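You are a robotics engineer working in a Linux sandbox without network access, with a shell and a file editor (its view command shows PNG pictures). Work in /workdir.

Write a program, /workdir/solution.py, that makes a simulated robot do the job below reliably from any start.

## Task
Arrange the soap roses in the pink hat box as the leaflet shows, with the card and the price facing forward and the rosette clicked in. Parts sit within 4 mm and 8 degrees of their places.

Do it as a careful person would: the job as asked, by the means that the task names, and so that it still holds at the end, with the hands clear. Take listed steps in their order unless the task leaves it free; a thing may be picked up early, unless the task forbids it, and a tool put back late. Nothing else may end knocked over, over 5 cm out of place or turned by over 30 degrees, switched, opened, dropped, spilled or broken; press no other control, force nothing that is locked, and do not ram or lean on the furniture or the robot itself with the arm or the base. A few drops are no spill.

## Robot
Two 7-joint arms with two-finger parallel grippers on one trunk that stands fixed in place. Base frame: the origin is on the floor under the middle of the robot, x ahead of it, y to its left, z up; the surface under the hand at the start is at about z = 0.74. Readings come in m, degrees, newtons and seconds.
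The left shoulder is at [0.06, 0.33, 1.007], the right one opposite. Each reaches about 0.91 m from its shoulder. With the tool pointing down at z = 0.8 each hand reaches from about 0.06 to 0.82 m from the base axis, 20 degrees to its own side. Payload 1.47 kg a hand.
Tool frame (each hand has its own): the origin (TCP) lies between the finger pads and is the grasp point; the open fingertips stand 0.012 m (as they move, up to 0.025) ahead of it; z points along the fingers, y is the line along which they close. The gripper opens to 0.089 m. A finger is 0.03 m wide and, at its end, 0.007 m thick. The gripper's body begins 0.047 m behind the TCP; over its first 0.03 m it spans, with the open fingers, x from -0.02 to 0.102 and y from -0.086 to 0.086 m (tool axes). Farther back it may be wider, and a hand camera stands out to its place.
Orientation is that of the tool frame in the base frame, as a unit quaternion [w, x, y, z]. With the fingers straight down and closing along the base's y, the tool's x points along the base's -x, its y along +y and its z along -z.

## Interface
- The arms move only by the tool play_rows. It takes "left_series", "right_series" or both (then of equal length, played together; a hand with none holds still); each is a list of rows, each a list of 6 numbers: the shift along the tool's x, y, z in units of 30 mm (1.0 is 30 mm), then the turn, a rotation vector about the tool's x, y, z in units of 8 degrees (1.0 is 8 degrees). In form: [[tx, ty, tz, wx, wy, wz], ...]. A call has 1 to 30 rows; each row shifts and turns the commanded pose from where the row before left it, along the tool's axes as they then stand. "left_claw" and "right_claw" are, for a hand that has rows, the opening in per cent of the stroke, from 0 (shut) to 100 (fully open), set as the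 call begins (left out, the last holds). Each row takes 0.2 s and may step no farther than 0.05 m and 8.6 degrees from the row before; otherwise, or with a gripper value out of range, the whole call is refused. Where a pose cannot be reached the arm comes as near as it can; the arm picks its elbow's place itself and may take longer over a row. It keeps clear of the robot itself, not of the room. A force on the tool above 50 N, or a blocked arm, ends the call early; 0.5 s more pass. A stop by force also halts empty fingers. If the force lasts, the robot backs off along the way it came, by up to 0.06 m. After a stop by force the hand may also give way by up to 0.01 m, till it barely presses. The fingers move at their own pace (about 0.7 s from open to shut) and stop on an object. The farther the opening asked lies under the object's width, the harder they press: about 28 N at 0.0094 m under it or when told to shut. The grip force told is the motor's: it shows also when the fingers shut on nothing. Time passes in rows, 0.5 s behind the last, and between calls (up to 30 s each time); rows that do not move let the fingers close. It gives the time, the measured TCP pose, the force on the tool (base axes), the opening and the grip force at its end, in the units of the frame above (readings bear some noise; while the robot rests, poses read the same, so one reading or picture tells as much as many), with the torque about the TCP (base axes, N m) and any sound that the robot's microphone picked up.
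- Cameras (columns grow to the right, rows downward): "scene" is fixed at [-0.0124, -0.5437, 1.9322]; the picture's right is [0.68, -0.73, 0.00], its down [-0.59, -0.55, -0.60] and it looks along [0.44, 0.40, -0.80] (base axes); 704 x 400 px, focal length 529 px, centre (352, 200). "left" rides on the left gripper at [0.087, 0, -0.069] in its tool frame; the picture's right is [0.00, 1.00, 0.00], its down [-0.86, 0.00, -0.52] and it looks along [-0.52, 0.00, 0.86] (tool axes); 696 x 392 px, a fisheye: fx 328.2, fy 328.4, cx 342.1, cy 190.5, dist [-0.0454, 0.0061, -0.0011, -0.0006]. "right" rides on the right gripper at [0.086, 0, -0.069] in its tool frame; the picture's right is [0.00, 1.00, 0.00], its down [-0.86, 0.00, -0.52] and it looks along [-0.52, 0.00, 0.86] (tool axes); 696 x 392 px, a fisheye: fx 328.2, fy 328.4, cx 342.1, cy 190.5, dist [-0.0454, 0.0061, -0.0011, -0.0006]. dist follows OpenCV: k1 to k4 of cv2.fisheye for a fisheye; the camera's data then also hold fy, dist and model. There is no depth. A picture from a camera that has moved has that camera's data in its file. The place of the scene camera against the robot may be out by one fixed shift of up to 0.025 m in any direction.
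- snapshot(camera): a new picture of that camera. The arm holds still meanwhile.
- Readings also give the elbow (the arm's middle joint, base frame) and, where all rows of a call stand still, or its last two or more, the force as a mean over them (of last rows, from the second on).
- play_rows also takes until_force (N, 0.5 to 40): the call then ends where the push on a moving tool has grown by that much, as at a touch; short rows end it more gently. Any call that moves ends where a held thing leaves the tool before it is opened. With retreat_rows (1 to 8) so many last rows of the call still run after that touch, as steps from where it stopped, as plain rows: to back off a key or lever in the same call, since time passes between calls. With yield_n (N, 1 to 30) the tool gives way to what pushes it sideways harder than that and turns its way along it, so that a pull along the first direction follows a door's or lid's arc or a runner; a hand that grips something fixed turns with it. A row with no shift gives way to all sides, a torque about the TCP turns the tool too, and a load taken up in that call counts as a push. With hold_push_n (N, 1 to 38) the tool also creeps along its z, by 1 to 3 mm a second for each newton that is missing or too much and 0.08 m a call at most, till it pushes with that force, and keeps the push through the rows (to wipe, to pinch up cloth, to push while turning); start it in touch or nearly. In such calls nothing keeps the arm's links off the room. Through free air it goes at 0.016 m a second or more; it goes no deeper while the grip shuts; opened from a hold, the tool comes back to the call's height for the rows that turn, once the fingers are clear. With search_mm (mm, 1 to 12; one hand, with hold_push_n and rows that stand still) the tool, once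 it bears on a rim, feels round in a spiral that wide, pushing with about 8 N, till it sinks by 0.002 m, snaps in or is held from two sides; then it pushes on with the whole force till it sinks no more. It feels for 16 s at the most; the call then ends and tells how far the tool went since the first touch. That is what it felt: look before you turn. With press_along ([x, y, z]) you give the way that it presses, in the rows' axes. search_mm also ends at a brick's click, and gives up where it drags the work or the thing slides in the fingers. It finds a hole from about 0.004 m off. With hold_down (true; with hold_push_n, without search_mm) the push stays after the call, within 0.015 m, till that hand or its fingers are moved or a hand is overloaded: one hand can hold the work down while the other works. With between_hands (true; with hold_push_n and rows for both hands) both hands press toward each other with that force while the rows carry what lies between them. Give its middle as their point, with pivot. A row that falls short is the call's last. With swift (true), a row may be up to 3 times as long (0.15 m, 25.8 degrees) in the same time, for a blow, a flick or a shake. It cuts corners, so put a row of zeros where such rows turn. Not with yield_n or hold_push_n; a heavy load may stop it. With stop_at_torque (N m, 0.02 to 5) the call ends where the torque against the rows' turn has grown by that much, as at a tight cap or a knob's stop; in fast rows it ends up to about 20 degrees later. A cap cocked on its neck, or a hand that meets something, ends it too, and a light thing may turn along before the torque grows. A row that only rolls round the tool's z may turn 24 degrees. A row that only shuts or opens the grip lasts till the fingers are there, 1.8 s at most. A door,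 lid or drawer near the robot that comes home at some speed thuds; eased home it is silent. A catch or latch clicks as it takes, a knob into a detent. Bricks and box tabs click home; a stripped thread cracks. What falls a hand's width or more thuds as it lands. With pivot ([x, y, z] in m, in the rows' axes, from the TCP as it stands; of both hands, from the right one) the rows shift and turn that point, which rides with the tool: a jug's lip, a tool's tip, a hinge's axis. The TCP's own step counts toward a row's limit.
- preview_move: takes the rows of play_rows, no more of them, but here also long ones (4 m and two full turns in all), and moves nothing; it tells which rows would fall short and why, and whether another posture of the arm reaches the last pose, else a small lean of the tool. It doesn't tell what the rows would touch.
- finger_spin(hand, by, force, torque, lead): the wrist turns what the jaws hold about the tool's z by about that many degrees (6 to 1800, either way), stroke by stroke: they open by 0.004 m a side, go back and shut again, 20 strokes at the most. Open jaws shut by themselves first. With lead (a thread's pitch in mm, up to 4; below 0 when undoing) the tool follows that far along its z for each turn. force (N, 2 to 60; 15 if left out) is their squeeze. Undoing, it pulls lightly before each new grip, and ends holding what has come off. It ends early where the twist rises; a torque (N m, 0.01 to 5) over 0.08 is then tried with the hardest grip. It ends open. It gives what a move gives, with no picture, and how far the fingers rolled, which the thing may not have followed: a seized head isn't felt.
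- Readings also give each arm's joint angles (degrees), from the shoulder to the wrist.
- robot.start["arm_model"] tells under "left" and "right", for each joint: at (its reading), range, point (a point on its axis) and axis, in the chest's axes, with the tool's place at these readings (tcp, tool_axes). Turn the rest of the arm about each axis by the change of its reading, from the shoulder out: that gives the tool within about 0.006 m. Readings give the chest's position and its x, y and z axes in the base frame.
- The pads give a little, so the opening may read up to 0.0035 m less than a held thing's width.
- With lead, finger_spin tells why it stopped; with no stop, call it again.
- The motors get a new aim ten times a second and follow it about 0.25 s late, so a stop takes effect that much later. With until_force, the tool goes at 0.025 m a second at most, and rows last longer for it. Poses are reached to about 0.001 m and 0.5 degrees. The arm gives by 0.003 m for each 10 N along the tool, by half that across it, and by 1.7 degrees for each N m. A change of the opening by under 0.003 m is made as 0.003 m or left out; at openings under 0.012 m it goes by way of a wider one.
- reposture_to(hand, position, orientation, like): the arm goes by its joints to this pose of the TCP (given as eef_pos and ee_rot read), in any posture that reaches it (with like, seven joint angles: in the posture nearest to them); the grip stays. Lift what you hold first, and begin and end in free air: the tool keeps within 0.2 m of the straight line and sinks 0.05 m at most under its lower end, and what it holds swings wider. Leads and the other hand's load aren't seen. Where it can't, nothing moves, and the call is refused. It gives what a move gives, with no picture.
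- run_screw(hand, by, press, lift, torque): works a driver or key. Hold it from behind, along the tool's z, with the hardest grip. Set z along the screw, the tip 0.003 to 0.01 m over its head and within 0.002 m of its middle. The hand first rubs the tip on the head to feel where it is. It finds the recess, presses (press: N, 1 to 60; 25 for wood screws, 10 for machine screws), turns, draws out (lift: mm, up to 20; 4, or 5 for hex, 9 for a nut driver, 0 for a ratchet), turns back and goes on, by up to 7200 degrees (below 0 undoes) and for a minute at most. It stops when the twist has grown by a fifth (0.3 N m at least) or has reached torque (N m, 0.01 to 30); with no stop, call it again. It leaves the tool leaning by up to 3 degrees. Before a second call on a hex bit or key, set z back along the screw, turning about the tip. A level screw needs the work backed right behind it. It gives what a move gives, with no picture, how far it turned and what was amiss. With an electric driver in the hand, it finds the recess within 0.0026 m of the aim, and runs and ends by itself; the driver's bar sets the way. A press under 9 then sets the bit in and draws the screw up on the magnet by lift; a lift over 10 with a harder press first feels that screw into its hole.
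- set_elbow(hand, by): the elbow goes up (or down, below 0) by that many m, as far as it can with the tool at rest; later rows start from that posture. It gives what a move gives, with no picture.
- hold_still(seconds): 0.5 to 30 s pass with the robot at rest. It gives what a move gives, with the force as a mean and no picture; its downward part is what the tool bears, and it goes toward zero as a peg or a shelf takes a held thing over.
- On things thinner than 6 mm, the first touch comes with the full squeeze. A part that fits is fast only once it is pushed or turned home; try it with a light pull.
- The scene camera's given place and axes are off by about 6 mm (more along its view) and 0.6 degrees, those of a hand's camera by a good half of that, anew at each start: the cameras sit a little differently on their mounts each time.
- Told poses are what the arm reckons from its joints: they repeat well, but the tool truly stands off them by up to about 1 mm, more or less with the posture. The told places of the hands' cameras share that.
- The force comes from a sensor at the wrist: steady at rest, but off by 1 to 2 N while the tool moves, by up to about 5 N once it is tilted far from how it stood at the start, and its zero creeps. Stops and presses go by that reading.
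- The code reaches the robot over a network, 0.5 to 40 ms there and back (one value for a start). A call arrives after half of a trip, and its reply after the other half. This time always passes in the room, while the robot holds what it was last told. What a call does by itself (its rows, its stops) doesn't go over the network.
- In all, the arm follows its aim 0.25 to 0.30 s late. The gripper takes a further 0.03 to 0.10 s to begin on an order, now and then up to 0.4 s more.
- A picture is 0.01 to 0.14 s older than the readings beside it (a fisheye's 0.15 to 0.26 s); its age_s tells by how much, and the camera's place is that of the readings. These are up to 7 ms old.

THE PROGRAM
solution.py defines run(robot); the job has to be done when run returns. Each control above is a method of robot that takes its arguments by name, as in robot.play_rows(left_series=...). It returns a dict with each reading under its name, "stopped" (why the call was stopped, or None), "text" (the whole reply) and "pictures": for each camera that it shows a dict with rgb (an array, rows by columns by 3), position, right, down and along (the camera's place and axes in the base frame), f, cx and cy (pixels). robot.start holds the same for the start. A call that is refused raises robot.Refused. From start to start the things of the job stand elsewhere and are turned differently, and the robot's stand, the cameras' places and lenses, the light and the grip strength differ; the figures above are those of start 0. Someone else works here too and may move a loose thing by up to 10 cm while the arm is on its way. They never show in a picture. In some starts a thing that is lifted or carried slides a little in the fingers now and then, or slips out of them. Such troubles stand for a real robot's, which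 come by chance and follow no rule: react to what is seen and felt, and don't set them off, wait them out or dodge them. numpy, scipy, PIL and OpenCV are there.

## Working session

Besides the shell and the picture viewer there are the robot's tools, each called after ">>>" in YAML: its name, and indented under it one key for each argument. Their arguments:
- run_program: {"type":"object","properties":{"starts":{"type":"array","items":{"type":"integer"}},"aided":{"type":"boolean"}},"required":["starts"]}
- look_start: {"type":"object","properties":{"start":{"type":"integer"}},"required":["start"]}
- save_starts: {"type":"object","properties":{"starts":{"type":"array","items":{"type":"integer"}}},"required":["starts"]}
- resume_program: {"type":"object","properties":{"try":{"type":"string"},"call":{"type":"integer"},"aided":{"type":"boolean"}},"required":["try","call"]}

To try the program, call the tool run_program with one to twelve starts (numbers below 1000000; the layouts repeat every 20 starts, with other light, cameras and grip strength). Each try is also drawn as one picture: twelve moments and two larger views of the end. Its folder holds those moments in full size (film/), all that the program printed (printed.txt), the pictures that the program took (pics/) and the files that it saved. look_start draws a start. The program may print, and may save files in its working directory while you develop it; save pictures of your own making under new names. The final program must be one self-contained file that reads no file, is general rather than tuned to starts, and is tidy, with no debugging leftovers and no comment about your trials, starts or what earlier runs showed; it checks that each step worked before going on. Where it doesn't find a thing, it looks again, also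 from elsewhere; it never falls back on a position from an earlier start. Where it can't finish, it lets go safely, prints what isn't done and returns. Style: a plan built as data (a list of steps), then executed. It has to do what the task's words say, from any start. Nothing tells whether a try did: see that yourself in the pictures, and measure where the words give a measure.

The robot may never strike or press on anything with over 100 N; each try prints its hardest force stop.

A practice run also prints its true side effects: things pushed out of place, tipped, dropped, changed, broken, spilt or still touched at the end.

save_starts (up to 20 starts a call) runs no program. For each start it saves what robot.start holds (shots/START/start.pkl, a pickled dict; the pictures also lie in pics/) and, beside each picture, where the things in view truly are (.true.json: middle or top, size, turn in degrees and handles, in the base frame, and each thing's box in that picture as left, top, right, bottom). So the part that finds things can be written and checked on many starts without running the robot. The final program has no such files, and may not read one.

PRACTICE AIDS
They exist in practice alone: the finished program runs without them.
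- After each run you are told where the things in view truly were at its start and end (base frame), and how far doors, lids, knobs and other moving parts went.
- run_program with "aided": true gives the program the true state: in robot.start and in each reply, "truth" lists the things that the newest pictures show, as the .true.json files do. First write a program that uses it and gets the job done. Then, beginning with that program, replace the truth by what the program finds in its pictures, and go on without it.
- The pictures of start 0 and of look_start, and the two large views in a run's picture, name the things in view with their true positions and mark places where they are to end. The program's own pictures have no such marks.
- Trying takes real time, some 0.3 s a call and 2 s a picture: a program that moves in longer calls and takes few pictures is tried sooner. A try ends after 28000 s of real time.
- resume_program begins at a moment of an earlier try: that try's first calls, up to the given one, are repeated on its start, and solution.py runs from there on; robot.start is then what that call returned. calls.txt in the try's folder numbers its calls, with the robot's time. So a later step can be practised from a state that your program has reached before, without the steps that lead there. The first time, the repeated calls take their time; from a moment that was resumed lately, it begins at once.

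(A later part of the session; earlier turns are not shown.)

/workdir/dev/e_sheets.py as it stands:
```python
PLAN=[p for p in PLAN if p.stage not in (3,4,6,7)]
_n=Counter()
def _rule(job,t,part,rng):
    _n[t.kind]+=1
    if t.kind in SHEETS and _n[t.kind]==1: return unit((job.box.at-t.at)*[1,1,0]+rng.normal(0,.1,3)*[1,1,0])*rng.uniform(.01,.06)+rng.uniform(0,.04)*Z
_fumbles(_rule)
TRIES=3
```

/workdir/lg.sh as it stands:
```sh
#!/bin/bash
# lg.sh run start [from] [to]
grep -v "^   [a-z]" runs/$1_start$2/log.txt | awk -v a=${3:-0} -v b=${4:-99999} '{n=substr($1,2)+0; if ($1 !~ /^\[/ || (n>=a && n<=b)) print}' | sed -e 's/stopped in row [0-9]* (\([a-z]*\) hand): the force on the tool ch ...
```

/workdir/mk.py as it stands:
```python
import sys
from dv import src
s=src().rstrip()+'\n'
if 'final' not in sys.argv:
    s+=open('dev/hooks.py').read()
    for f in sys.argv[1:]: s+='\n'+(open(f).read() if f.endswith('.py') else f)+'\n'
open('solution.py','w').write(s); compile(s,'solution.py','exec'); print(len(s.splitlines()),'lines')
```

```bash
cd /workdir; cat dev/hooks.py | head -150; python mk.py dev/e_sheets.py "DEV['keep']=1"
```

```text
# ================= dev hooks
import time, pickle, traceback, builtins, json
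_tl=open('truth.txt','w')
np.set_printoptions(precision=4,suppress=True,linewidth=220)
DEV=dict(n=0,calls=0,t=0,t0=time.time(),truth=[],rt=0.0,job=None,pics=[],first=0)
_log=open('log.txt','w')
def say(*a):
    builtins.print('[%d %.0fs %.0fr]'%(DEV['calls'],DEV['t'],time.time()-DEV['t0']),*a,file=_log,flush=True)
def print(*a):
    say('!!',*a); builtins.print(DEV['calls'],*a)
    import sys
    if sys.exc_info()[0] and not issubclass(sys.exc_info()[0],Mishap): say('!! CRASH',traceback.format_exc())
class Spy:
    def __init__(s,r): s.r=r; s.start=r.start; s.Refused=r.Refused
    def __getattr__(s,k):
        def f(**a):
            t0=time.time()
            try: r=getattr(s.r,k)(**a)
            except s.Refused as e: say('REFUSED',k,str(e)[:100],{q:np.round(v,3).tolist() if q!='hand' else v for q,v in a.items() if 'series' not in q},DEV.get(a.get('hand'))); raise
            finally: DEV['calls']+=1; DEV['rt']+=time.time()-t0
            DEV['t']=r.get('t',DEV['t'])
            for h in ('left','right'): DEV[h]=r.get(h+'_joint angles',DEV.get(h))
            if r.get('truth'): DEV['truth']=r['truth']; _tl.write(json.dumps([DEV['calls'],DEV['t'],r['truth']],default=list)+'\n'); _tl.flush()
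            DEV['box']=next((t for t in r.get('truth') or [] if t['name']=='pink hat box'),DEV.get('box'))
            for q in r:
                if 'leant' in q: say('!! LEANT',q)
            if r.get('stopped') or r.get('heard'): say('  stop:',k,str(r.get('stopped')).split(': ')[-1][:40],r.get('heard'),r.get('left_wrist_force'),r.get('right_wrist_force'))
            return r
        return f
def _wrap(cls,name,after=None,before=None):
    f=getattr(cls,name)
    def g(s,*a,**k):
        if before: before(s,*a,**k)
        r=f(s,*a,**k)
        if after: after(s,r,*a,**k)
        return r
    setattr(cls,name,g)
def _overlay(S,pose):
    out=[]
    for p in S.patches:
        im=np.ascontiguousarray(p.picture.read(p.picture.rgb,p.points)[:,:,::-1]); g=np.clip(p.gain[0]*127+128,0,255).astype(np.uint8); two=[]
        for im in (np.clip(im*1.3,0,255).astype(np.uint8),cv2.cvtColor(g,cv2.COLOR_GRAY2BGR)):
            for coat,col in list(zip(S.coats,((255,255,0),(0,255,255),(255,0,0))))[::-1]:
                for b in coat.bodies: cv2.polylines(im,[cv2.convexHull(np.round(p.project(pose[None],b)[0]*16).astype(np.int32))],True,col,1,cv2.LINE_AA,4)
            two.append(im)
        out.append(np.vstack(two))
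    return np.hstack(out)
def _err(p):
    if not DEV['truth']: return ''
    t=min(DEV['truth'],key=lambda t:norm(np.array(t['centre'])-p)); return 'true-est %s %s'%(t['name'],((np.array(t['centre'])-p)*1000).round(1))
_wrap(Scene,'learn_heights',lambda s,r,*a: say('  wall',s.wall))
def _fit(s,r,pose,slack,about=None,rounds=22):
    if rounds<21: return
    d=inverse(pose)@r; DEV['n']+=1; name='fit_%04d_%d.jpg'%(DEV['calls'],DEV['n'])
    say('  fit',name,s.coats[-1].colour,'at',r[:3,3],'moved',(d[:3,3]*1000).round(1),np.degrees(Rotation.from_matrix(d[:3,:3]).as_rotvec()).round(1),'match',s.match(r).T.round(2).tolist(),_err(r[:3,3]))
    cv2.imwrite(name,_overlay(s,r))
    if DEV.get('keep'): pickle.dump(dict(pics=[_pic(p.picture) for p in s.patches],pose=r,start=pose,about=about,slack=slack,colours=[c.colour for c in s.coats]),open(name[:-4]+'.pkl','wb'))
def _pic(p):
    q=object.__new__(Picture); d={k:v for k,v in p.__dict__.items() if k in ('opening','told','focal','centre','lens','size')}
    return dict(d,png=cv2.imencode('.png',p.rgb)[1],offset=p.camera.offset,shift=p.camera.shift,wood=p.camera.wood)
_wrap(Sight,'fit',_fit)
def _slide(s,r,target,guard=None,pace=1):
    if r>0.002 or pace<.01: say('  slide',s.name,guard,'to',target[:3,3],'short %.1f'%(r*1000),'ang %.1f'%apart(s.pose,target))
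_wrap(Arm,'slide',_slide)
_wrap(Arm,'claw',lambda s,r,w: abs(s.width-w)>.0006 and say('  claw',s.name,w,s.width))
def _swing(s,r,goal,pose=None):
    e=s.kinematics.forward(np.array([s.q,goal]))[2][:,3]
    if not r or norm(e[0]-e[1])>.12 or abs(s.q[6]-goal[6])>.7: say('  swing off',s.name,r,np.degrees(s.q-goal).round(),'elbow',(e[0]-e[1]).round(2),'q',np.degrees(s.q).round())
_wrap(Arm,'swing',_swing)
_wrap(Job,'plan_transfer',lambda s,r,place,things: say('PLAN',place.kind,place.colour,place.pose[:2,3],r and (r.thing.at,'up' if r.thing.upright else 'lying',r.arm.name,r.grip.part,r.grip.opened,round(r.cost,1))))
_wrap(Job,'measure_box',lambda s,r,*a,**k: say('  box',r[1:],((r[0][:3,3]-s.box.at)*1000).round(1),'%.2f'%wrap(azimuth(r[0][:3,0])-azimuth(s.box.pose[:3,0]))))
_wrap(Job,'take_stock',lambda s,r,*a,**k: say('STOCK',*['\n   %s %s %.2f %s'%(t.name,t.at.round(3),t.score,'^'*bool(t.upright)) for t in s.scene.things if not t.place]))
_wrap(Job,'track_box',lambda s,r,*a,**k: say('  TRACK',r,s.box.at,'%.1f'%azimuth(s.box.pose[:3,0])))
_wrap(Job,'shows',lambda s,r,t,p: (not r or t.kind!='rose') and say('  shows',t.name,len(p),r,t.at))
_wrap(Job,'set_down',None,lambda s,arm: say('SETDOWN',arm.name,arm.load.name))
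_wrap(Job,'feel_in',lambda s,r,arm,place,tool: say('  feel',r,'f',arm.force,'h %.1f'%((arm.pose[2,3]-tool[2,3])*1000)))
_wrap(Job,'push_along',lambda s,r,arm,sheet,way: say('  swept to',sheet.at,'az %.0f'%azimuth(sheet.pose[:3,2]),'f',arm.force),
      lambda s,arm,sheet,way: say('SWEEP',sheet.at,'az %.0f tilt %.0f'%(azimuth(sheet.pose[:3,2]),angle(sheet.pose[:3,0],Z)),'via',way[[1,2,3,5]].round(2).tolist(),_err(carry(sheet.pose,.022*Z))))
_wrap(Job,'shove',None,lambda s,t: say('SHOVE',t.name,t.at))
_wrap(Scene,'learn_heights',lambda s,r,*a: say('  edge',s.edge))
def _drops(rule):
    """rule(thing, grip part, random) -> number of moves after which it is dropped, or None"""
    st=dict(left=None,rng=None)
    def armed(s,r,arm,thing,grip):
        st['rng']=st['rng'] or np.random.default_rng(int(abs(arm.robot.start['left_eef_pos'][0])*1e4)+DEV.get('seed',0)+int(arm.robot.start['pictures']['left']['f']*100))
        st['left']=rule(thing,grip.part,st['rng']); st['arm']=arm
    def moved(s,r,*a,**k):
        if st['left'] is not None and s is st['arm'] and s.load and not s.other.load:
            st['left']-=1
            if st['left']<=0:
                st['left']=None; say('DROP',s.load.name,s.load.at); w=s.asked
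                s.robot.play_rows(**{s.name+'_series':[[0]*6],s.name+'_claw':100*s.grip.loose/STROKE+15})
                s.note(s.robot.play_rows(**{s.name+'_series':[[0]*6],s.name+'_claw':100*w/STROKE}))
    _wrap(Job,'close_on',armed); _wrap(Arm,'play',moved); _wrap(Arm,'reposture',moved)
def _fumbles(rule):
    """rule(thing, grip part, random) -> None or the shift after the lift at which it is dropped"""
    st=dict(rng=None)
    def lifted(s,r,arm,thing,grip,move):
        st['rng']=st['rng'] or np.random.default_rng(DEV.get('seed',0)+int(arm.robot.start['pictures']['left']['f']*100))
        by=rule(s,thing,grip.part,st['rng'])
        if by is None: return
        arm.slide(shifted(arm.aim,by)); say('DROP',thing.name,thing.at); w=arm.asked
        arm.robot.play_rows(**{arm.name+'_series':[[0]*6],arm.name+'_claw':100*grip.loose/STROKE+15})
        arm.note(arm.robot.play_rows(**{arm.name+'_series':[[0]*6],arm.name+'_claw':100*w/STROKE}))
    _wrap(Job,'pick_up',lifted)
def _audit(s):
    if s.holder or not s.box or DEV.get('audited'): return
    DEV['audited']=1
    try:
        arm=s.nearest_arm(s.box.at); arm.other.park(); f,l=s.box.pose[:3,0],s.box.pose[:3,1]
        P=[arm.view(s.box.at+.06*Z+.04*f,[-.8*f+.3*l-Z],distance=.24),arm.view(s.box.at+.06*Z+.03*f,[-Z],distance=.26)]
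        cv2.imwrite('audit.jpg',np.vstack([p.rgb[:,130:570,::-1] for p in P]))
        say('AUDIT box az %.0f'%azimuth(f))
    except Mishap as e: say('audit',e)
PLAN.insert(-1,Step(8.5,'audit',_audit))
_cal=calibrate
def calibrate(*a):
    r=_cal(*a); say('CAL',r,a[0].offset[:3,3]*1000); return r
_run=run
def run(robot):
    try: _run(Spy(robot))
    except Exception: print(traceback.format_exc())
    import resource; print('end: sim %.0f s, real %.0f s, of it robot %.0f s, %d MB'%(DEV['t'],time.time()-DEV['t0'],DEV['rt'],resource.getrusage(resource.RUSAGE_SELF).ru_maxrss//1024))
2425 lines
```

>>> run_program:
  starts: [133,134,135,136,137,138]
  aided: true

```text
start 133: the program ran to its end; ended at 976 s after 649 calls; force stops 0; side effects: none; picture: runs/042_start133/film.png
truly, at the start (base frame, m): pink hat box middle [0.61, 0.021, 0.781], turned -99.0 degrees; green foam riser middle [0.568, -0.173, 0.777], turned -90.0 degrees; pink soap rose middle [0.311, -0.133, 0.759], turned 105.0 degrees; cream soap rose middle [0.427, 0.1, 0.759], turned 125.0 degrees; pink soap rose middle [0.773, 0.456, 0.759], turned -74.0 degrees; cream soap rose middle [0.5, 0.342, 0.789], turned -90.0 degrees; pink soap rose middle [0.389, 0.443, 0.759], turned -62.0 degrees; cream soap rose middle [0.789, 0.274, 0.759], turned 149.0 degrees; pink soap rose middle [0.785, 0.369, 0.759], turned -165.0 degrees; cream soap rose middle [0.365, 0.186, 0.759], turned -86.0 degrees; pink soap rose middle [0.773, -0.341, 0.759], turned 91.0 degrees; cream soap rose middle [0.633, 0.342, 0.789], turned -90.0 degrees; red soap rose middle [0.6, 0.473, 0.759], turned -133.0 degrees; red soap rose middle [0.565, 0.341, 0.789], turned -90.0 degrees; red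 soap rose middle [0.566, 0.208, 0.789], turned -90.0 degrees; red soap rose middle [0.701, 0.208, 0.789], turned -90.0 degrees
truly, at the end (base frame, m): pink hat box middle [0.61, 0.021, 0.781], turned -99.0 degrees; green foam riser middle [0.617, 0.019, 0.839], turned -99.0 degrees; pink soap rose middle [0.311, -0.133, 0.759], turned 105.0 degrees; cream soap rose middle [0.427, 0.1, 0.759], turned 125.0 degrees; pink soap rose middle [0.773, 0.456, 0.759], turned -74.0 degrees; cream soap rose middle [0.5, 0.342, 0.789], turned -90.0 degrees; pink soap rose middle [0.389, 0.443, 0.759], turned -62.0 degrees; cream soap rose middle [0.789, 0.274, 0.759], turned 149.0 degrees; pink soap rose middle [0.785, 0.369, 0.759], turned -165.0 degrees; cream soap rose middle [0.365, 0.186, 0.759], turned -86.0 degrees; pink soap rose middle [0.773, -0.341, 0.759], turned 91.0 degrees; cream soap rose middle [0.633, 0.342, 0.789], turned -90.0 degrees; red soap rose middle [0.6, 0.473, 0.759], turned -133.0 degrees; red soap rose middle [0.565, 0.341, 0.789], turned -90.0 degrees; red soap rose middle [0.566, 0.208, 0.789], turned -90.0 degrees; red soap rose middle [0.701, 0.208, 0.789], turned -90.0 degrees
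141 price in its pocket: the price slipped out of the fingers
212 price in its pocket: it is not in sight
287 price in its pocket: it is not in sight
374 card in the tube: no hand can bring it there
457 card in the tube: no hand can bring it there
566 card in the tube: the fingers missed the card
649 not done: price in its pocket
649 not done: card in the tube
649 end: sim 976 s, real 1182 s, of it robot 772 s, 355 MB

start 134: the program ran to its end; ended at 1270 s after 868 calls; force stops 0; side effects: none; picture: runs/042_start134/film.png
truly, at the start (base frame, m): pink hat box middle [0.623, 0.018, 0.781], turned -93.0 degrees; green foam riser middle [0.498, -0.162, 0.777], turned -89.0 degrees; pink soap rose middle [0.694, -0.137, 0.789], turned -89.0 degrees; cream soap rose middle [0.393, 0.217, 0.759], turned -113.0 degrees; pink soap rose middle [0.699, 0.274, 0.789], turned -90.0 degrees; cream soap rose middle [0.411, 0.383, 0.759], turned 42.0 degrees; pink soap rose middle [0.5, 0.208, 0.789], turned -90.0 degrees; cream soap rose middle [0.292, 0.211, 0.759], turned -128.0 degrees; pink soap rose middle [0.682, 0.453, 0.759], turned -6.0 degrees; cream soap rose middle [0.632, 0.207, 0.789], turned -90.0 degrees; pink soap rose middle [0.704, -0.369, 0.759], turned 84.0 degrees; cream soap rose middle [0.789, 0.415, 0.759], turned 161.0 degrees; red soap rose middle [0.591, 0.448, 0.759], turned 170.0 degrees; red soap rose middle [0.421, 0.033, 0.759], turned 52.0 degrees; red soap rose middle [0.513, 0.454, 0.759], turned 21.0 degrees; red soap rose middle [0.775, 0.315, 0.759], turned 78.0 degrees
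truly, at the end (base frame, m): pink hat box middle [0.587, 0.057, 0.781], turned -93.0 degrees; green foam riser middle [0.594, 0.056, 0.839], turned -92.0 degrees; pink soap rose middle [0.691, -0.139, 0.789], turned -89.0 degrees; cream soap rose middle [0.393, 0.217, 0.759], turned -113.0 degrees; pink soap rose middle [0.705, 0.269, 0.789], turned -88.0 degrees; cream soap rose middle [0.411, 0.383, 0.759], turned 42.0 degrees; pink soap rose middle [0.507, 0.198, 0.789], turned -88.0 degrees; cream soap rose middle [0.292, 0.211, 0.759], turned -128.0 degrees; pink soap rose middle [0.682, 0.453, 0.759], turned -6.0 degrees; cream soap rose middle [0.642, 0.201, 0.789], turned -86.0 degrees; pink soap rose middle [0.704, -0.369, 0.759], turned 84.0 degrees; cream soap rose middle [0.789, 0.415, 0.759], turned 161.0 degrees; red soap rose middle [0.591, 0.448, 0.759], turned 170.0 degrees; red soap rose middle [0.421, 0.033, 0.759], turned 52.0 degrees; red soap rose middle [0.513, 0.454, 0.759], turned 21.0 degrees; red soap rose middle [0.775, 0.315, 0.759], turned 78.0 degrees
158 price in its pocket: the price slipped out of the fingers
263 price in its pocket: the right hand has no room to push the price
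427 price in its pocket: the price is not where it was expected
545 card in the tube: the fingers missed the card
641 card in the tube: no hand can bring it there
759 card in the tube: the card slipped out of the fingers
868 not done: price in its pocket
868 not done: card in the tube
868 end: sim 1270 s, real 1461 s, of it robot 1032 s, 360 MB

start 135: the program ran to its end; ended at 1082 s after 729 calls; force stops 0; side effects: none; picture: runs/042_start135/film.png
truly, at the start (base frame, m): pink hat box middle [0.599, 0.007, 0.781], turned 179.0 degrees; green foam riser middle [0.568, -0.173, 0.777], turned -90.0 degrees; pink soap rose middle [0.61, -0.377, 0.759], turned -18.0 degrees; cream soap rose middle [0.386, 0.177, 0.759], turned -136.0 degrees; pink soap rose middle [0.393, 0.441, 0.753], turned -128.0 degrees; cream soap rose middle [0.739, 0.45, 0.759], turned -111.0 degrees; pink soap rose middle [0.5, 0.208, 0.789], turned -90.0 degrees; cream soap rose middle [0.632, 0.274, 0.789], turned -90.0 degrees; pink soap rose middle [0.626, 0.441, 0.759], turned 14.0 degrees; cream soap rose middle [0.632, 0.206, 0.789], turned -90.0 degrees; pink soap rose middle [0.834, -0.286, 0.759], turned -132.0 degrees; cream soap rose middle [0.633, 0.341, 0.789], turned -90.0 degrees; red soap rose middle [0.498, 0.447, 0.759], turned -74.0 degrees; red soap rose middle [0.772, 0.286, 0.759], turned -138.0 degrees; red soap rose middle [0.795, 0.362, 0.759], turned -144.0 degrees; red soap rose middle [0.701, 0.207, 0.789], turned -90.0 degrees
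truly, at the end (base frame, m): pink hat box middle [0.593, 0.003, 0.781], turned -90.0 degrees; green foam riser middle [0.6, 0.003, 0.839], turned -91.0 degrees; pink soap rose middle [0.612, -0.383, 0.759], turned -32.0 degrees; cream soap rose middle [0.386, 0.177, 0.759], turned -136.0 degrees; pink soap rose middle [0.393, 0.441, 0.753], turned -128.0 degrees; cream soap rose middle [0.739, 0.45, 0.759], turned -111.0 degrees; pink soap rose middle [0.5, 0.208, 0.789], turned -90.0 degrees; cream soap rose middle [0.632, 0.274, 0.789], turned -90.0 degrees; pink soap rose middle [0.626, 0.441, 0.759], turned 14.0 degrees; cream soap rose middle [0.632, 0.206, 0.789], turned -90.0 degrees; pink soap rose middle [0.834, -0.286, 0.759], turned -132.0 degrees; cream soap rose middle [0.633, 0.341, 0.789], turned -90.0 degrees; red soap rose middle [0.498, 0.447, 0.759], turned -74.0 degrees; red soap rose middle [0.772, 0.286, 0.759], turned -138.0 degrees; red soap rose middle [0.795, 0.362, 0.759], turned -144.0 degrees; red soap rose middle [0.701, 0.207, 0.789], turned -90.0 degrees
168 price in its pocket: the price slipped out of the fingers
424 card in the tube: the card is not where it was expected
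519 card in the tube: it is not in sight
635 card in the tube: the card slipped out of the fingers
729 not done: card in the tube
729 end: sim 1082 s, real 1183 s, of it robot 862 s, 355 MB

start 136: the program ran to its end; ended at 1235 s after 844 calls; force stops 0; side effects: none; picture: runs/042_start136/film.png
truly, at the start (base frame, m): pink hat box middle [0.634, 0.012, 0.781], turned -91.0 degrees; green foam riser middle [0.585, -0.192, 0.777], turned -90.0 degrees; pink soap rose middle [0.317, -0.175, 0.759], turned 19.0 degrees; cream soap rose middle [0.5, 0.275, 0.789], turned -90.0 degrees; pink soap rose middle [0.856, 0.294, 0.759], turned 102.0 degrees; cream soap rose middle [0.5, 0.342, 0.789], turned -90.0 degrees; pink soap rose middle [0.412, 0.144, 0.759], turned -90.0 degrees; cream soap rose middle [0.632, 0.274, 0.789], turned -90.0 degrees; pink soap rose middle [0.584, 0.452, 0.759], turned -141.0 degrees; cream soap rose middle [0.691, 0.438, 0.759], turned 141.0 degrees; pink soap rose middle [0.805, -0.364, 0.759], turned -99.0 degrees; cream soap rose middle [0.49, 0.469, 0.759], turned 81.0 degrees; red soap rose middle [0.368, 0.335, 0.759], turned 107.0 degrees; red soap rose middle [0.391, 0.217, 0.759], turned -99.0 degrees; red soap rose middle [0.382, 0.025, 0.759], turned 92.0 degrees; red soap rose middle [0.701, 0.207, 0.789], turned -90.0 degrees
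truly, at the end (base frame, m): pink hat box middle [0.634, 0.012, 0.781], turned -91.0 degrees; green foam riser middle [0.641, 0.012, 0.839], turned -91.0 degrees; pink soap rose middle [0.317, -0.175, 0.759], turned 19.0 degrees; cream soap rose middle [0.5, 0.275, 0.789], turned -90.0 degrees; pink soap rose middle [0.856, 0.294, 0.759], turned 102.0 degrees; cream soap rose middle [0.5, 0.342, 0.789], turned -90.0 degrees; pink soap rose middle [0.412, 0.144, 0.759], turned -90.0 degrees; cream soap rose middle [0.632, 0.274, 0.789], turned -90.0 degrees; pink soap rose middle [0.584, 0.452, 0.759], turned -141.0 degrees; cream soap rose middle [0.691, 0.438, 0.759], turned 141.0 degrees; pink soap rose middle [0.805, -0.364, 0.759], turned -99.0 degrees; cream soap rose middle [0.49, 0.469, 0.759], turned 81.0 degrees; red soap rose middle [0.368, 0.335, 0.759], turned 107.0 degrees; red soap rose middle [0.391, 0.217, 0.759], turned -99.0 degrees; red soap rose middle [0.382, 0.025, 0.759], turned 92.0 degrees; red soap rose middle [0.701, 0.207, 0.789], turned -90.0 degrees
141 price in its pocket: the price slipped out of the fingers
318 price in its pocket: the price is not where it was expected
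409 price in its pocket: it is not in sight
505 card in the tube: no hand can bring it there
619 card in the tube: the card slipped out of the fingers
737 card in the tube: the fingers missed the card
844 not done: price in its pocket
844 not done: card in the tube
844 end: sim 1235 s, real 1446 s, of it robot 1002 s, 340 MB

start 137: the program ran to its end; ended at 1273 s after 853 calls; force stops 0; side effects: none; picture: runs/042_start137/film.png
truly, at the start (base frame, m): pink hat box middle [0.625, 0.023, 0.781], turned -103.0 degrees; green foam riser middle [0.568, -0.213, 0.777], turned -95.0 degrees; pink soap rose middle [0.467, -0.242, 0.767], turned 156.0 degrees; cream soap rose middle [0.42, 0.456, 0.759], turned -49.0 degrees; pink soap rose middle [0.353, 0.033, 0.759], turned -140.0 degrees; cream soap rose middle [0.5, 0.342, 0.789], turned -90.0 degrees; pink soap rose middle [0.5, 0.208, 0.789], turned -90.0 degrees; cream soap rose middle [0.786, 0.341, 0.759], turned -124.0 degrees; pink soap rose middle [0.701, 0.342, 0.789], turned -90.0 degrees; cream soap rose middle [0.632, 0.207, 0.789], turned -90.0 degrees; pink soap rose middle [0.383, -0.074, 0.759], turned 44.0 degrees; cream soap rose middle [0.308, 0.213, 0.759], turned -131.0 degrees; red soap rose middle [0.764, 0.464, 0.759], turned -177.0 degrees; red soap rose middle [0.641, 0.431, 0.759], turned 47.0 degrees; red soap rose middle [0.566, 0.208, 0.789], turned -90.0 degrees; red soap rose middle [0.701, 0.208, 0.789], turned -90.0 degrees
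truly, at the end (base frame, m): pink hat box middle [0.625, 0.023, 0.781], turned -103.0 degrees; green foam riser middle [0.631, 0.021, 0.839], turned -103.0 degrees; pink soap rose middle [0.407, -0.256, 0.753], turned 50.0 degrees; cream soap rose middle [0.42, 0.456, 0.759], turned -49.0 degrees; pink soap rose middle [0.353, 0.033, 0.759], turned -140.0 degrees; cream soap rose middle [0.5, 0.342, 0.789], turned -90.0 degrees; pink soap rose middle [0.5, 0.208, 0.789], turned -90.0 degrees; cream soap rose middle [0.786, 0.341, 0.759], turned -124.0 degrees; pink soap rose middle [0.701, 0.342, 0.789], turned -90.0 degrees; cream soap rose middle [0.632, 0.207, 0.789], turned -90.0 degrees; pink soap rose middle [0.296, -0.063, 0.753], turned -6.0 degrees; cream soap rose middle [0.308, 0.213, 0.759], turned -131.0 degrees; red soap rose middle [0.764, 0.464, 0.759], turned -177.0 degrees; red soap rose middle [0.641, 0.431, 0.759], turned 47.0 degrees; red soap rose middle [0.566, 0.208, 0.789], turned -90.0 degrees; red soap rose middle [0.701, 0.208, 0.789], turned -90.0 degrees
141 price in its pocket: the price slipped out of the fingers
302 price in its pocket: the right hand has no room to push the price
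408 price in its pocket: the right hand has no room to push the price
527 card in the tube: the fingers met something at the card
646 card in the tube: the card slipped out of the fingers
748 card in the tube: no hand can bring it there
853 not done: price in its pocket
853 not done: card in the tube
853 end: sim 1273 s, real 1397 s, of it robot 1004 s, 348 MB

start 138: the program ran to its end; ended at 1366 s after 933 calls; force stops 0; side effects: none; picture: runs/042_start138/film.png
truly, at the start (base frame, m): pink hat box middle [0.631, -0.038, 0.781], turned -97.0 degrees; green foam riser middle [0.438, -0.222, 0.774], turned 7.0 degrees; pink soap rose middle [0.604, -0.248, 0.767], turned -175.0 degrees; cream soap rose middle [0.34, 0.254, 0.759], turned 71.0 degrees; pink soap rose middle [0.699, 0.224, 0.789], turned -90.0 degrees; cream soap rose middle [0.422, 0.225, 0.759], turned 1.0 degrees; pink soap rose middle [0.5, 0.158, 0.789], turned -90.0 degrees; cream soap rose middle [0.794, 0.251, 0.759], turned 161.0 degrees; pink soap rose middle [0.578, 0.413, 0.759], turned 68.0 degrees; cream soap rose middle [0.453, -0.048, 0.759], turned -27.0 degrees; pink soap rose middle [0.533, -0.42, 0.759], turned 53.0 degrees; cream soap rose middle [0.633, 0.291, 0.789], turned -90.0 degrees; red soap rose middle [0.695, 0.419, 0.759], turned 156.0 degrees; red soap rose middle [0.384, 0.345, 0.759], turned 108.0 degrees; red soap rose middle [0.398, 0.092, 0.759], turned 164.0 degrees; red soap rose middle [0.701, 0.157, 0.789], turned -90.0 degrees
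truly, at the end (base frame, m): pink hat box middle [0.631, -0.038, 0.781], turned -97.0 degrees; green foam riser middle [0.637, -0.038, 0.839], turned 47.0 degrees; pink soap rose middle [0.577, -0.294, 0.767], turned -161.0 degrees; cream soap rose middle [0.34, 0.254, 0.759], turned 71.0 degrees; pink soap rose middle [0.699, 0.224, 0.789], turned -90.0 degrees; cream soap rose middle [0.422, 0.225, 0.759], turned 1.0 degrees; pink soap rose middle [0.5, 0.158, 0.789], turned -90.0 degrees; cream soap rose middle [0.794, 0.251, 0.759], turned 161.0 degrees; pink soap rose middle [0.578, 0.413, 0.759], turned 68.0 degrees; cream soap rose middle [0.453, -0.048, 0.759], turned -27.0 degrees; pink soap rose middle [0.53, -0.423, 0.757], turned 61.0 degrees; cream soap rose middle [0.633, 0.291, 0.789], turned -90.0 degrees; red soap rose middle [0.695, 0.419, 0.759], turned 156.0 degrees; red soap rose middle [0.384, 0.345, 0.759], turned 108.0 degrees; red soap rose middle [0.398, 0.092, 0.759], turned 164.0 degrees; red soap rose middle [0.701, 0.157, 0.789], turned -90.0 degrees
148 price in its pocket: the price slipped out of the fingers
376 price in its pocket: the price does not come to the edge
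477 price in its pocket: the right hand has no room to push the price
591 card in the tube: the card slipped out of the fingers
707 card in the tube: the fingers met something at the card
826 card in the tube: the fingers met something at the card
933 not done: price in its pocket
933 not done: card in the tube
933 end: sim 1366 s, real 1603 s, of it robot 1069 s, 350 MB
```

```bash
cd /workdir; for s in 133 134 135; do echo "== $s"; grep -E "DROP|SWEEP|swept|PLAN (card|price)|!!|^   (card|price)|claw" runs/042_start$s/log.txt | cut -c1-230; done
```

```text
== 133
   card [ 0.628 -0.283  0.845] 0.57 ^ 
   price [ 0.56  -0.28   0.805] 0.37 ^
[105 125s 113r]   claw right 0.009 0.0129
[121 145s 136r] PLAN price  [0.1    0.0467] (array([ 0.56 , -0.28 ,  0.805]), 'up', 'right', 'plate', 0.016, np.float64(0.6))
[137 167s 154r]   claw right 0.0 0.0016
[139 170s 159r] DROP price [ 0.5595 -0.227   0.8802]
[141 172s 160r] !! price in its pocket: the price slipped out of the fingers
   card [ 0.628 -0.285  0.845] 0.53 ^
   card [ 0.543 -0.149  0.748] 0.60 
[212 254s 306r] !! price in its pocket: it is not in sight
   card [ 0.628 -0.285  0.845] 0.54 ^
   card [ 0.544 -0.148  0.749] 0.60 
[287 376s 451r] !! price in its pocket: it is not in sight
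   card [ 0.628 -0.285  0.845] 0.53 ^
   card [ 0.543 -0.147  0.749] 0.60 
[374 512s 604r] PLAN card  [0. 0.] None
[374 512s 604r] !! card in the tube: no hand can bring it there
   card [ 0.628 -0.285  0.845] 0.53 ^
   card [ 0.542 -0.149  0.749] 0.60 
[457 644s 774r] PLAN card  [0. 0.] None
[457 644s 774r] !! card in the tube: no hand can bring it there
   card [ 0.628 -0.285  0.845] 0.53 ^
   card [ 0.544 -0.148  0.749] 0.60  
   price [0.507 0.328 0.78 ] 0.22 
[547 788s 967r] PLAN card  [0. 0.] (array([ 0.5443, -0.1481,  0.7489]), 'lying', 'right', 'stick', 0.016, np.float64(3.3))
[566 843s 1008r] !! card in the tube: the fingers missed the card
   card [ 0.628 -0.285  0.845] 0.54 ^
   card [ 0.628 -0.285  0.845] 0.53 ^ 
   price [ 0.543 -0.133  0.748] 0.48 
[649 976s 1182r] !! not done: price in its pocket
[649 976s 1182r] !! not done: card in the tube
[649 976s 1182r] !! end: sim 976 s, real 1182 s, of it robot 772 s, 355 MB
== 134
   card [ 0.62  -0.273  0.845] 0.61 ^ 
   price [ 0.555 -0.275  0.805] 0.42 ^
[104 124s 115r]   claw left 0.009 0.0129
[136 167s 170r] PLAN price  [0.1    0.0467] (array([ 0.555, -0.275,  0.805]), 'up', 'right', 'plate', 0.016, np.float64(0.7))
[154 188s 188r]   claw right 0.0 0.0017
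[156 192s 192r] DROP price [ 0.5491 -0.2155  0.8806]
[158 194s 194r] !! price in its pocket: the price slipped out of the fingers
   card [ 0.62  -0.273  0.845] 0.67 ^
   card [ 0.511 -0.218  0.747] 0.57  
   price [0.673 0.243 0.745] 0.25 
[263 352s 420r] SWEEP [0.649  0.1822 0.7896] az 89 tilt 27 via [[0.65, 0.2, 88.72], [0.65, 0.2, 65.75], [0.34, -0.49, 65.75], [0.2, -0.49, 0.0]] true-est cream soap rose [-7.5 -0.8  9.2]
[263 352s 420r] !! price in its pocket: the right hand has no room to push the price
   card [ 0.62  -0.273  0.845] 0.67 ^
   card [ 0.62  -0.275  0.845] 0.51 ^ 
   price [ 0.492 -0.216  0.749] 0.50 
[370 511s 592r] SWEEP [ 0.4899 -0.2158  0.7482] az 1 tilt 2 via [[0.47, -0.22, 0.62], [0.47, -0.22, 61.51], [0.34, -0.46, 61.51], [0.2, -0.49, 12.0]] true-est pink soap rose [182.2  78.6  40.3]
[378 530s 612r]   swept to [ 0.4499 -0.2162  0.7482] az 1 f [-0.3  0.5 -0.2]
[384 536s 618r] SWEEP [ 0.4503 -0.2168  0.7487] az 1 tilt 2 via [[0.47, -0.22, 0.83], [0.47, -0.22, 61.39], [0.34, -0.46, 61.39], [0.2, -0.49, 12.0]] true-est pink soap rose [221.8  79.5  39.6]
[392 554s 636r]   swept to [ 0.4601 -0.2332  0.7487] az 61 f [-0.2  0.3 -0.5]
[398 559s 642r] SWEEP [ 0.4514 -0.2301  0.7486] az 51 tilt 2 via [[0.44, -0.2, 50.59], [0.44, -0.2, 78.75], [0.39, -0.45, 78.75], [0.2, -0.49, 12.0]] true-est pink soap rose [228.7  76.1  39.6]
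[406 577s 657r]   swept to [ 0.4321 -0.2142  0.7486] az 51 f [-0.5 -0.1 -0.4]
[412 582s 663r] SWEEP [ 0.433  -0.217   0.7442] az 52 tilt 9 via [[0.44, -0.2, 52.26], [0.44, -0.2, 78.56], [0.39, -0.45, 78.56], [0.2, -0.49, 12.0]] true-est red soap rose [-25.3 232.7  11.9]
[420 601s 676r]   swept to [ 0.41   -0.3723  0.7442] az 79 f [-0.7 -0.5  0.5]
[427 608s 684r] !! price in its pocket: the price is not where it was expected
   card [ 0.62  -0.278  0.845] 0.69 ^
   card [ 0.443 -0.205  0.747] 0.59 
[527 732s 861r] PLAN card  [0. 0.] (array([ 0.4434, -0.2047,  0.7465]), 'lying', 'right', 'stick', 0.016, np.float64(3.0))
[545 787s 900r] !! card in the tube: the fingers missed the card
   card [ 0.62  -0.278  0.845] 0.70 ^
   card [ 0.44  -0.205  0.745] 0.48 
[641 902s 1071r] PLAN card  [0. 0.] None
[641 902s 1071r] !! card in the tube: no hand can bring it there
   card [ 0.62  -0.278  0.845] 0.68 ^
   price [ 0.756 -0.127  0.781] 0.50  
   card [ 0.62  -0.275  0.845] 0.46 ^
[740 1054s 1247r] PLAN card  [0. 0.] (array([ 0.62 , -0.275,  0.845]), 'up', 'right', 'faces', 0.016, np.float64(1.4))
[755 1100s 1274r]   claw right 0.0 0.002
[757 1104s 1278r] DROP card [ 0.608  -0.2354  0.9164]
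[759 1106s 1279r] !! card in the tube: the card slipped out of the fingers
   card [ 0.548 -0.343  0.744] 0.55  
   price [ 0.431 -0.219  0.745] 0.43 
[868 1270s 1461r] !! not done: price in its pocket
[868 1270s 1461r] !! not done: card in the tube
[868 1270s 1461r] !! end: sim 1270 s, real 1461 s, of it robot 1032 s, 360 MB
== 135
   price [ 0.56  -0.28   0.805] 0.61 ^ 
   card [ 0.628 -0.283  0.845] 0.58 ^
[101 124s 108r]   claw left 0.0 0.0324
[133 164s 142r]   claw right 0.009 0.012
[149 184s 165r] PLAN price  [0.1    0.0467] (array([ 0.56 , -0.28 ,  0.805]), 'up', 'right', 'plate', 0.016, np.float64(0.6))
[164 203s 178r]   claw right 0.0 0.0016
[166 206s 182r] DROP price [ 0.5556 -0.225   0.8792]
[168 208s 183r] !! price in its pocket: the price slipped out of the fingers
   card [ 0.628 -0.283  0.845] 0.55 ^
   price [ 0.497 -0.225  0.748] 0.59  
   card [ 0.628 -0.283  0.845] 0.54 ^
[261 353s 392r] SWEEP [ 0.4956 -0.225   0.7481] az 1 tilt 2 via [[0.51, -0.22, 0.55], [0.51, -0.22, 68.03], [0.4, -0.51, 68.03], [0.2, -0.51, 0.0]] true-est pink soap rose [  92.5 -152.2   10.1]
[269 373s 411r]   swept to [ 0.5074 -0.2425  0.7481] az 68 f [-0.9 -0.3  0.2]
[275 378s 418r] SWEEP [ 0.5015 -0.2398  0.7476] az 57 tilt 4 via [[0.51, -0.22, 57.11], [0.51, -0.22, 68.57], [0.4, -0.51, 68.57], [0.2, -0.51, 0.0]] true-est pink soap rose [  96.6 -155.7   10.4]
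[287 406s 441r]   swept to [ 0.4468 -0.3895  0.7476] az 69 f [-0.6 -0.2 -0.1]
[293 411s 448r] SWEEP [ 0.4646 -0.3644  0.7505] az 78 tilt 2 via [[0.47, -0.35, 78.4], [0.47, -0.35, 67.23], [0.4, -0.51, 67.23], [0.2, -0.51, 0.0]] true-est pink soap rose [144.9 -36.2  10. ]
[301 431s 462r]   swept to [ 0.3995 -0.5099  0.7505] az 67 f [-0.6 -0.3 -0.2]
[308 438s 469r] SWEEP [ 0.439  -0.4404  0.7491] az 85 tilt 6 via [[0.44, -0.42, 84.56], [0.44, -0.42, 45.69], [0.4, -0.47, 45.69], [0.2, -0.51, 12.0]] true-est pink soap rose [173.9  37.6   8.6]
[316 457s 484r]   swept to [ 0.3819 -0.4819  0.7491] az 46 f [-0.3 -0.1  0.1]
[322 462s 491r] SWEEP [ 0.4068 -0.4742  0.7422] az 71 tilt 3 via [[0.41, -0.46, 70.8], [0.41, -0.46, 14.12], [0.2, -0.51, 14.12], [0.2, -0.51, 14.12]] true-est pink soap rose [201.   72.5  18.1]
[330 482s 506r]   swept to [ 0.3946 -0.4609  0.7422] az 14 f [-0.5  0.2 -0.2]
[336 487s 512r] SWEEP [ 0.3968 -0.4676  0.7431] az 24 tilt 3 via [[0.41, -0.46, 24.13], [0.41, -0.46, 13.16], [0.2, -0.51, 13.16], [0.2, -0.51, 13.16]] true-est pink soap rose [198.1  77.6  17.5]
[344 506s 524r]   swept to [ 0.2408 -0.5003  0.7431] az 13 f [-0.5 -0.2  0.1]
[350 512s 530r] SWEEP [ 0.2648 -0.4975  0.7416] az 12 tilt 4 via [[0.28, -0.49, 12.04], [0.28, -0.49, 11.09], [0.2, -0.51, 11.09], [0.2, -0.51, 11.09]] true-est pink soap rose [328.7 111.9  18.5]
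[358 531s 543r]   swept to [ 0.1809 -0.5137  0.7416] az 11 f [-0.4  0.1 -0.4]
[364 536s 550r] PLAN price  [0.1    0.0467] (array([ 0.1916, -0.5111,  0.7419]), 'lying', 'right', 'plate', 0.016, np.float64(15.6))
[381 560s 568r]   claw right 0.0 0.0016
[413 610s 624r] PLAN card  [0. 0.] (array([ 0.6275, -0.2825,  0.845 ]), 'up', 'right', 'faces', 0.016, np.float64(0.6))
[424 621s 633r] !! card in the tube: the card is not where it was expected
[519 737s 785r] !! card in the tube: it is not in sight
   card [ 0.615 -0.355  0.845] 0.22 ^
[615 885s 974r] PLAN card  [0. 0.] (array([ 0.615, -0.355,  0.845]), 'up', 'right', 'faces', 0.016, np.float64(0.8))
[631 937s 1009r]   claw right 0.0 0.002
[633 940s 1013r] DROP card [ 0.6034 -0.3099  0.9165]
[635 942s 1015r] !! card in the tube: the card slipped out of the fingers
   card [ 0.649 -0.405  0.746] 0.60 
[729 1082s 1183r] !! not done: card in the tube
[729 1082s 1183r] !! end: sim 1082 s, real 1183 s, of it robot 862 s, 355 MB
```

```bash
cd /workdir; for s in 136 137 138; do echo "== $s"; grep -E "DROP|SWEEP|swept|PLAN (card|price)|!!|^   (card|price)|claw" runs/042_start$s/log.txt | sed 's/ via.*//' | cut -c1-200; done; ./lg.sh 042 135 400 430 | cut -c1-220
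```

```text
== 136
   card [ 0.643 -0.305  0.845] 0.57 ^ 
   price [ 0.578 -0.303  0.805] 0.40 ^
[106 132s 112r]   claw right 0.009 0.0128
[122 152s 137r] PLAN price  [0.1    0.0467] (array([ 0.5775, -0.3025,  0.805 ]), 'up', 'right', 'plate', 0.016, np.float64(0.7))
[137 170s 153r]   claw right 0.0 0.0016
[139 174s 157r] DROP price [ 0.5759 -0.2463  0.8796]
[141 176s 159r] !! price in its pocket: the price slipped out of the fingers
   card [ 0.643 -0.305  0.845] 0.61 ^
   price [ 0.524 -0.248  0.751] 0.60  
   card [ 0.643 -0.308  0.845] 0.33 ^
[227 303s 367r] SWEEP [ 0.5236 -0.25    0.7507] az 10 tilt 2
[235 322s 386r]   swept to [ 0.5332 -0.2634  0.7507] az 61 f [ 0.3 -0.3 -0.4]
[241 327s 393r] SWEEP [ 0.528  -0.2617  0.7496] az 52 tilt 2
[250 347s 412r]   swept to [ 0.4554 -0.4038  0.7496] az 62 f [ 0.5 -0.1  0. ]
[256 353s 423r] SWEEP [ 0.4699 -0.3553  0.7509] az 88 tilt 3
[265 375s 447r]   swept to [ 0.4683 -0.3952  0.7509] az 88 f [ 0.3 -0.4  0.4]
[271 380s 455r] SWEEP [ 0.4697 -0.3919  0.7515] az 88 tilt 3
[280 402s 473r]   swept to [ 0.4947 -0.3928  0.7515] az 88 f [ 0.4 -0.2  0.2]
[287 408s 481r] SWEEP [ 0.4895 -0.3928  0.7492] az 82 tilt 2
[296 430s 500r]   swept to [ 0.4769 -0.3855  0.7492] az 37 f [ 0.1 -0.4  0. ]
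[302 435s 507r] SWEEP [ 0.4816 -0.3893  0.75  ] az 47 tilt 5
[311 456s 525r]   swept to [ 0.3788 -0.4596  0.75  ] az 36 f [ 0.  -0.3 -0.7]
[318 464s 534r] !! price in its pocket: the price is not where it was expected
   card [ 0.452 -0.385  0.753] 0.60 
[409 566s 673r] !! price in its pocket: it is not in sight
   card [ 0.454 -0.384  0.765] 0.60  
   price [0.634 0.266 0.814] 0.41 
[505 710s 866r] PLAN card  [0. 0.] None
[505 710s 866r] !! card in the tube: no hand can bring it there
   card [ 0.558 -0.413  0.845] 0.63 ^ 
   price [ 0.447 -0.402  0.754] 0.44 
[600 854s 1061r] PLAN card  [0. 0.] (array([ 0.5575, -0.4125,  0.845 ]), 'up', 'right', 'faces', 0.016, np.float64(1.4))
[615 901s 1097r]   claw right 0.0 0.002
[617 904s 1101r] DROP card [ 0.5598 -0.3668  0.9191]
[619 906s 1103r] !! card in the tube: the card slipped out of the fingers
   card [ 0.448 -0.383  0.768] 0.60 
[717 1022s 1251r] PLAN card  [0. 0.] (array([ 0.4483, -0.3829,  0.7677]), 'lying', 'right', 'stick', 0.016, np.float64(5.0))
[737 1078s 1283r] !! card in the tube: the fingers missed the card
   card [ 0.452 -0.387  0.759] 0.48 
[844 1235s 1446r] !! not done: price in its pocket
[844 1235s 1446r] !! not done: card in the tube
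[844 1235s 1446r] !! end: sim 1235 s, real 1446 s, of it robot 1002 s, 340 MB
== 137
   card [ 0.618 -0.325  0.845] 0.62 ^ 
   price [ 0.553 -0.318  0.805] 0.47 ^
[104 125s 111r]   claw right 0.009 0.0115
[120 145s 137r] PLAN price  [0.1    0.0467] (array([ 0.5525, -0.3175,  0.805 ]), 'up', 'right', 'plate', 0.016, np.float64(0.7))
[137 168s 155r]   claw right 0.0 0.0016
[139 172s 159r] DROP price [ 0.5541 -0.2641  0.8803]
[141 174s 160r] !! price in its pocket: the price slipped out of the fingers
   card [ 0.618 -0.323  0.845] 0.60 ^
   card [ 0.618 -0.323  0.845] 0.60 ^ 
   price [ 0.496 -0.26   0.751] 0.54 
[235 321s 365r] SWEEP [ 0.4949 -0.2596  0.7485] az -4 tilt 2
[244 343s 383r]   swept to [ 0.503  -0.2764  0.7485] az 55 f [ 0.1 -0.2  0.6]
[250 348s 391r] SWEEP [ 0.4987 -0.271   0.7484] az 43 tilt 3
[258 367s 410r]   swept to [ 0.369  -0.3644  0.7484] az 37 f [ 0.  -0.3 -0.1]
[265 375s 420r] SWEEP [ 0.4091 -0.3367  0.7363] az 45 tilt 8
[275 398s 440r]   swept to [ 0.3631 -0.3473  0.7363] az 45 f [ 0.  -0.4  0.2]
[282 405s 448r] SWEEP [ 0.3778 -0.3752  0.7768] az 69 tilt 24
[295 433s 466r]   swept to [ 0.3886 -0.4116  0.7768] az 93 f [0.3 0.  0.2]
[302 441s 474r] SWEEP [ 0.3761 -0.3853  0.742 ] az 76 tilt 4
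[302 441s 475r] !! price in its pocket: the right hand has no room to push the price
   card [ 0.6   -0.343  0.845] 0.77 ^
   card [ 0.6   -0.343  0.845] 0.40 ^ 
   price [ 0.378 -0.386  0.751] 0.40 
[408 599s 635r] SWEEP [ 0.3899 -0.4438  0.8025] az -136 tilt 32
[408 599s 636r] !! price in its pocket: the right hand has no room to push the price
   card [ 0.6   -0.343  0.845] 0.81 ^
   card [ 0.383 -0.368  0.749] 0.38 
[508 725s 804r] PLAN card  [0. 0.] (array([ 0.3829, -0.368 ,  0.7494]), 'lying', 'right', 'stick', 0.016, np.float64(4.0))
[527 778s 845r] !! card in the tube: the fingers met something at the card
   card [ 0.6   -0.343  0.845] 0.79 ^
   card [ 0.6   -0.343  0.845] 0.28 ^ 
   price [ 0.377 -0.386  0.747] 0.22 
[626 898s 1009r] PLAN card  [0. 0.] (array([ 0.6   , -0.3425,  0.845 ]), 'up', 'right', 'faces', 0.016, np.float64(1.3))
[642 950s 1045r]   claw right 0.0 0.0019
[644 954s 1050r] DROP card [ 0.5954 -0.3008  0.9166]
[646 956s 1051r] !! card in the tube: the card slipped out of the fingers
   card [ 0.521 -0.395  0.748] 0.48  
   price [ 0.377 -0.386  0.744] 0.29 
[748 1084s 1208r] PLAN card  [0. 0.] None
[748 1084s 1208r] !! card in the tube: no hand can bring it there
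   card [ 0.521 -0.394  0.748] 0.47 
[853 1273s 1397r] !! not done: price in its pocket
[853 1273s 1397r] !! not done: card in the tube
[853 1273s 1397r] !! end: sim 1273 s, real 1397 s, of it robot 1004 s, 348 MB
== 138
   card [ 0.628 -0.333  0.845] 0.72 ^ 
   price [ 0.56  -0.33   0.805] 0.65 ^
[110 128s 114r]   claw left 0.009 0.0129
[126 149s 139r] PLAN price  [0.1    0.0467] (array([ 0.56 , -0.33 ,  0.805]), 'up', 'right', 'plate', 0.016, np.float64(0.6))
[144 174s 159r]   claw right 0.0 0.0018
[146 177s 163r] DROP price [ 0.5631 -0.2768  0.8803]
[148 179s 165r] !! price in its pocket: the price slipped out of the fingers
   card [ 0.628 -0.333  0.845] 0.70 ^
   card [ 0.628 -0.333  0.845] 0.67 ^ 
   price [ 0.506 -0.276  0.751] 0.50 
[250 326s 398r] SWEEP [ 0.514  -0.2511  0.8091] az -16 tilt 28
[259 346s 418r]   swept to [ 0.5227 -0.2713  0.8091] az 63 f [ 0.6  0.4 -1.8]
[265 352s 427r] SWEEP [ 0.5374 -0.2825  0.7494] az 56 tilt 4
[274 374s 446r]   swept to [ 0.475  -0.2409  0.7494] az 56 f [ 0.8  0.  -1.3]
[280 380s 453r] SWEEP [ 0.4789 -0.2435  0.7487] az 57 tilt 2
[291 406s 473r]   swept to [ 0.4354 -0.3963  0.7487] az 72 f [ 0.8 -0.2 -1.4]
[298 412s 480r] SWEEP [ 0.4353 -0.3555  0.7426] az 69 tilt 9
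[306 432s 498r]   swept to [ 0.4444 -0.4018  0.7426] az 69 f [ 0.5  0.1 -1. ]
[312 437s 505r] SWEEP [ 0.4422 -0.388   0.7472] az 62 tilt 8
[320 457s 521r]   swept to [ 0.4644 -0.3995  0.7472] az 62 f [ 0.8 -0.2 -0.9]
[327 462s 528r] SWEEP [ 0.4584 -0.3997  0.7516] az 55 tilt 3
[332 472s 535r]   swept to [ 0.4584 -0.3997  0.7516] az 55 f [ 0.7  0.  -1.2]
[339 478s 543r] SWEEP [ 0.458  -0.4     0.7515] az 54 tilt 3
[343 486s 549r]   swept to [ 0.458  -0.4     0.7515] az 54 f [ 0.9 -0.1 -1.1]
[350 492s 559r] SWEEP [ 0.4578 -0.3997  0.7505] az 54 tilt 2
[354 501s 566r]   swept to [ 0.4578 -0.3997  0.7505] az 54 f [ 0.5  0.  -1.3]
[361 506s 574r] SWEEP [ 0.4582 -0.3999  0.751 ] az 54 tilt 2
[365 515s 581r]   swept to [ 0.4582 -0.3999  0.751 ] az 54 f [ 0.7 -0.1 -1.1]
[372 522s 589r] SWEEP [ 0.4581 -0.4004  0.751 ] az 54 tilt 2
[376 530s 595r]   swept to [ 0.4581 -0.4004  0.751 ] az 54 f [ 0.5  0.  -1.1]
[376 530s 595r] !! price in its pocket: the price does not come to the edge
   card [ 0.623 -0.375  0.845] 0.60 ^
   card [ 0.623 -0.375  0.845] 0.59 ^ 
   price [ 0.458 -0.4    0.751] 0.48 
[477 679s 786r] SWEEP [ 0.4575 -0.4004  0.7485] az 54 tilt 2
[477 679s 786r] !! price in its pocket: the right hand has no room to push the price
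   card [ 0.62  -0.373  0.845] 0.56 ^
   card [ 0.62  -0.373  0.845] 0.54 ^ 
   price [ 0.459 -0.401  0.752] 0.39 
[570 796s 974r] PLAN card  [0. 0.] (array([ 0.62  , -0.3725,  0.845 ]), 'up', 'right', 'faces', 0.016, np.float64(1.1))
[587 848s 1010r]   claw right 0.0 0.0021
[589 852s 1014r] DROP card [ 0.6152 -0.3308  0.9168]
[591 854s 1015r] !! card in the tube: the card slipped out of the fingers
   card [ 0.598 -0.46   0.748] 0.56  
   price [ 0.458 -0.4    0.752] 0.41 
[685 964s 1195r] PLAN card  [0. 0.] (array([ 0.5976, -0.46  ,  0.7484]), 'lying', 'right', 'stick', 0.016, np.float64(5.6))
[707 1025s 1238r] !! card in the tube: the fingers met something at the card
   card [ 0.597 -0.46   0.748] 0.47  
   price [ 0.458 -0.4    0.753] 0.39 
[799 1134s 1382r] PLAN card  [0. 0.] (array([ 0.5974, -0.4603,  0.748 ]), 'lying', 'right', 'stick', 0.016, np.float64(9.8))
[826 1205s 1429r] !! card in the tube: the fingers met something at the card
   price [0.635 0.315 0.788] 0.53  
   card [ 0.47  -0.385  0.754] 0.40 
[933 1366s 1603r] !! not done: price in its pocket
[933 1366s 1603r] !! not done: card in the tube
[933 1366s 1603r] !! end: sim 1366 s, real 1603 s, of it robot 1069 s, 350 MB
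[402 591s 605r] box (13, 0) [-0.5 -0.4 1.4] -0.06
[402 591s 605r] box (5, 0) [ 0.9 -0.4 -0.1] 0.11
[402 591s 605r] box (11, 0) [-0. -0.4 -0.5] -0.07
[402 591s 605r] fit fit_0402_3.jpg white at [ 0.5005 -0.0423 0.9227] moved [-0.1 1.4 -2. ] [-0.6 -0.1 0.1] match [[0.97, 0.88], [0.84, 0.78], [0.99, 0.87]] true-est green foam riser [ 99.5 45.3 -83.7]
[404 599s 613r] slide right 4.0 to [ 0.4997 -0.0444 0.8926] short 1.1 ang 0.2
[405 602s 617r] stop: play_rows the force on the tool changed by as much None [-0.2, -0.1, 0.5] [-0.2, 0.1, 0.9]
[405 602s 617r] slide right 5.0 to [ 0.4997 -0.0444 0.8806] short 3.4 ang 0.2
[405 602s 617r] feel True f [-0.2 0.1 0.9] h 1.3
[413 610s 623r] box (21, -1) [-0. 0.3 0.2] -0.05
[413 610s 623r] fit fit_0413_4.jpg white at [ 0.5032 -0.0423 0.8518] moved [-3.6 0.4 -0.1] [0.4 5.2 0.2] match [[0.97, 0.95]] true-est green foam riser [ 96.8 45.3 -12.8]
[413 610s 623r] shows price 2 True [ 0.4995 -0.0427 0.8517]
[413 610s 624r] PLAN card [0. 0.] (([ 0.6275, -0.2825, 0.845 ]), 'up', 'right', 'faces', 0.016, (0.6))
[424 621s 633r] fit fit_0424_5.jpg white at [ 0.5769 -0.2793 0.8463] moved [50.6 3.2 -1.3] [ 2.4 -4.3 -39.6] match [[0.01, 0.98, 0.0]] true-est pink soap rose [ 38.1 -101.7 -86.3]
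[424 621s 633r] !! card in the tube: the card is not where it was expected
```

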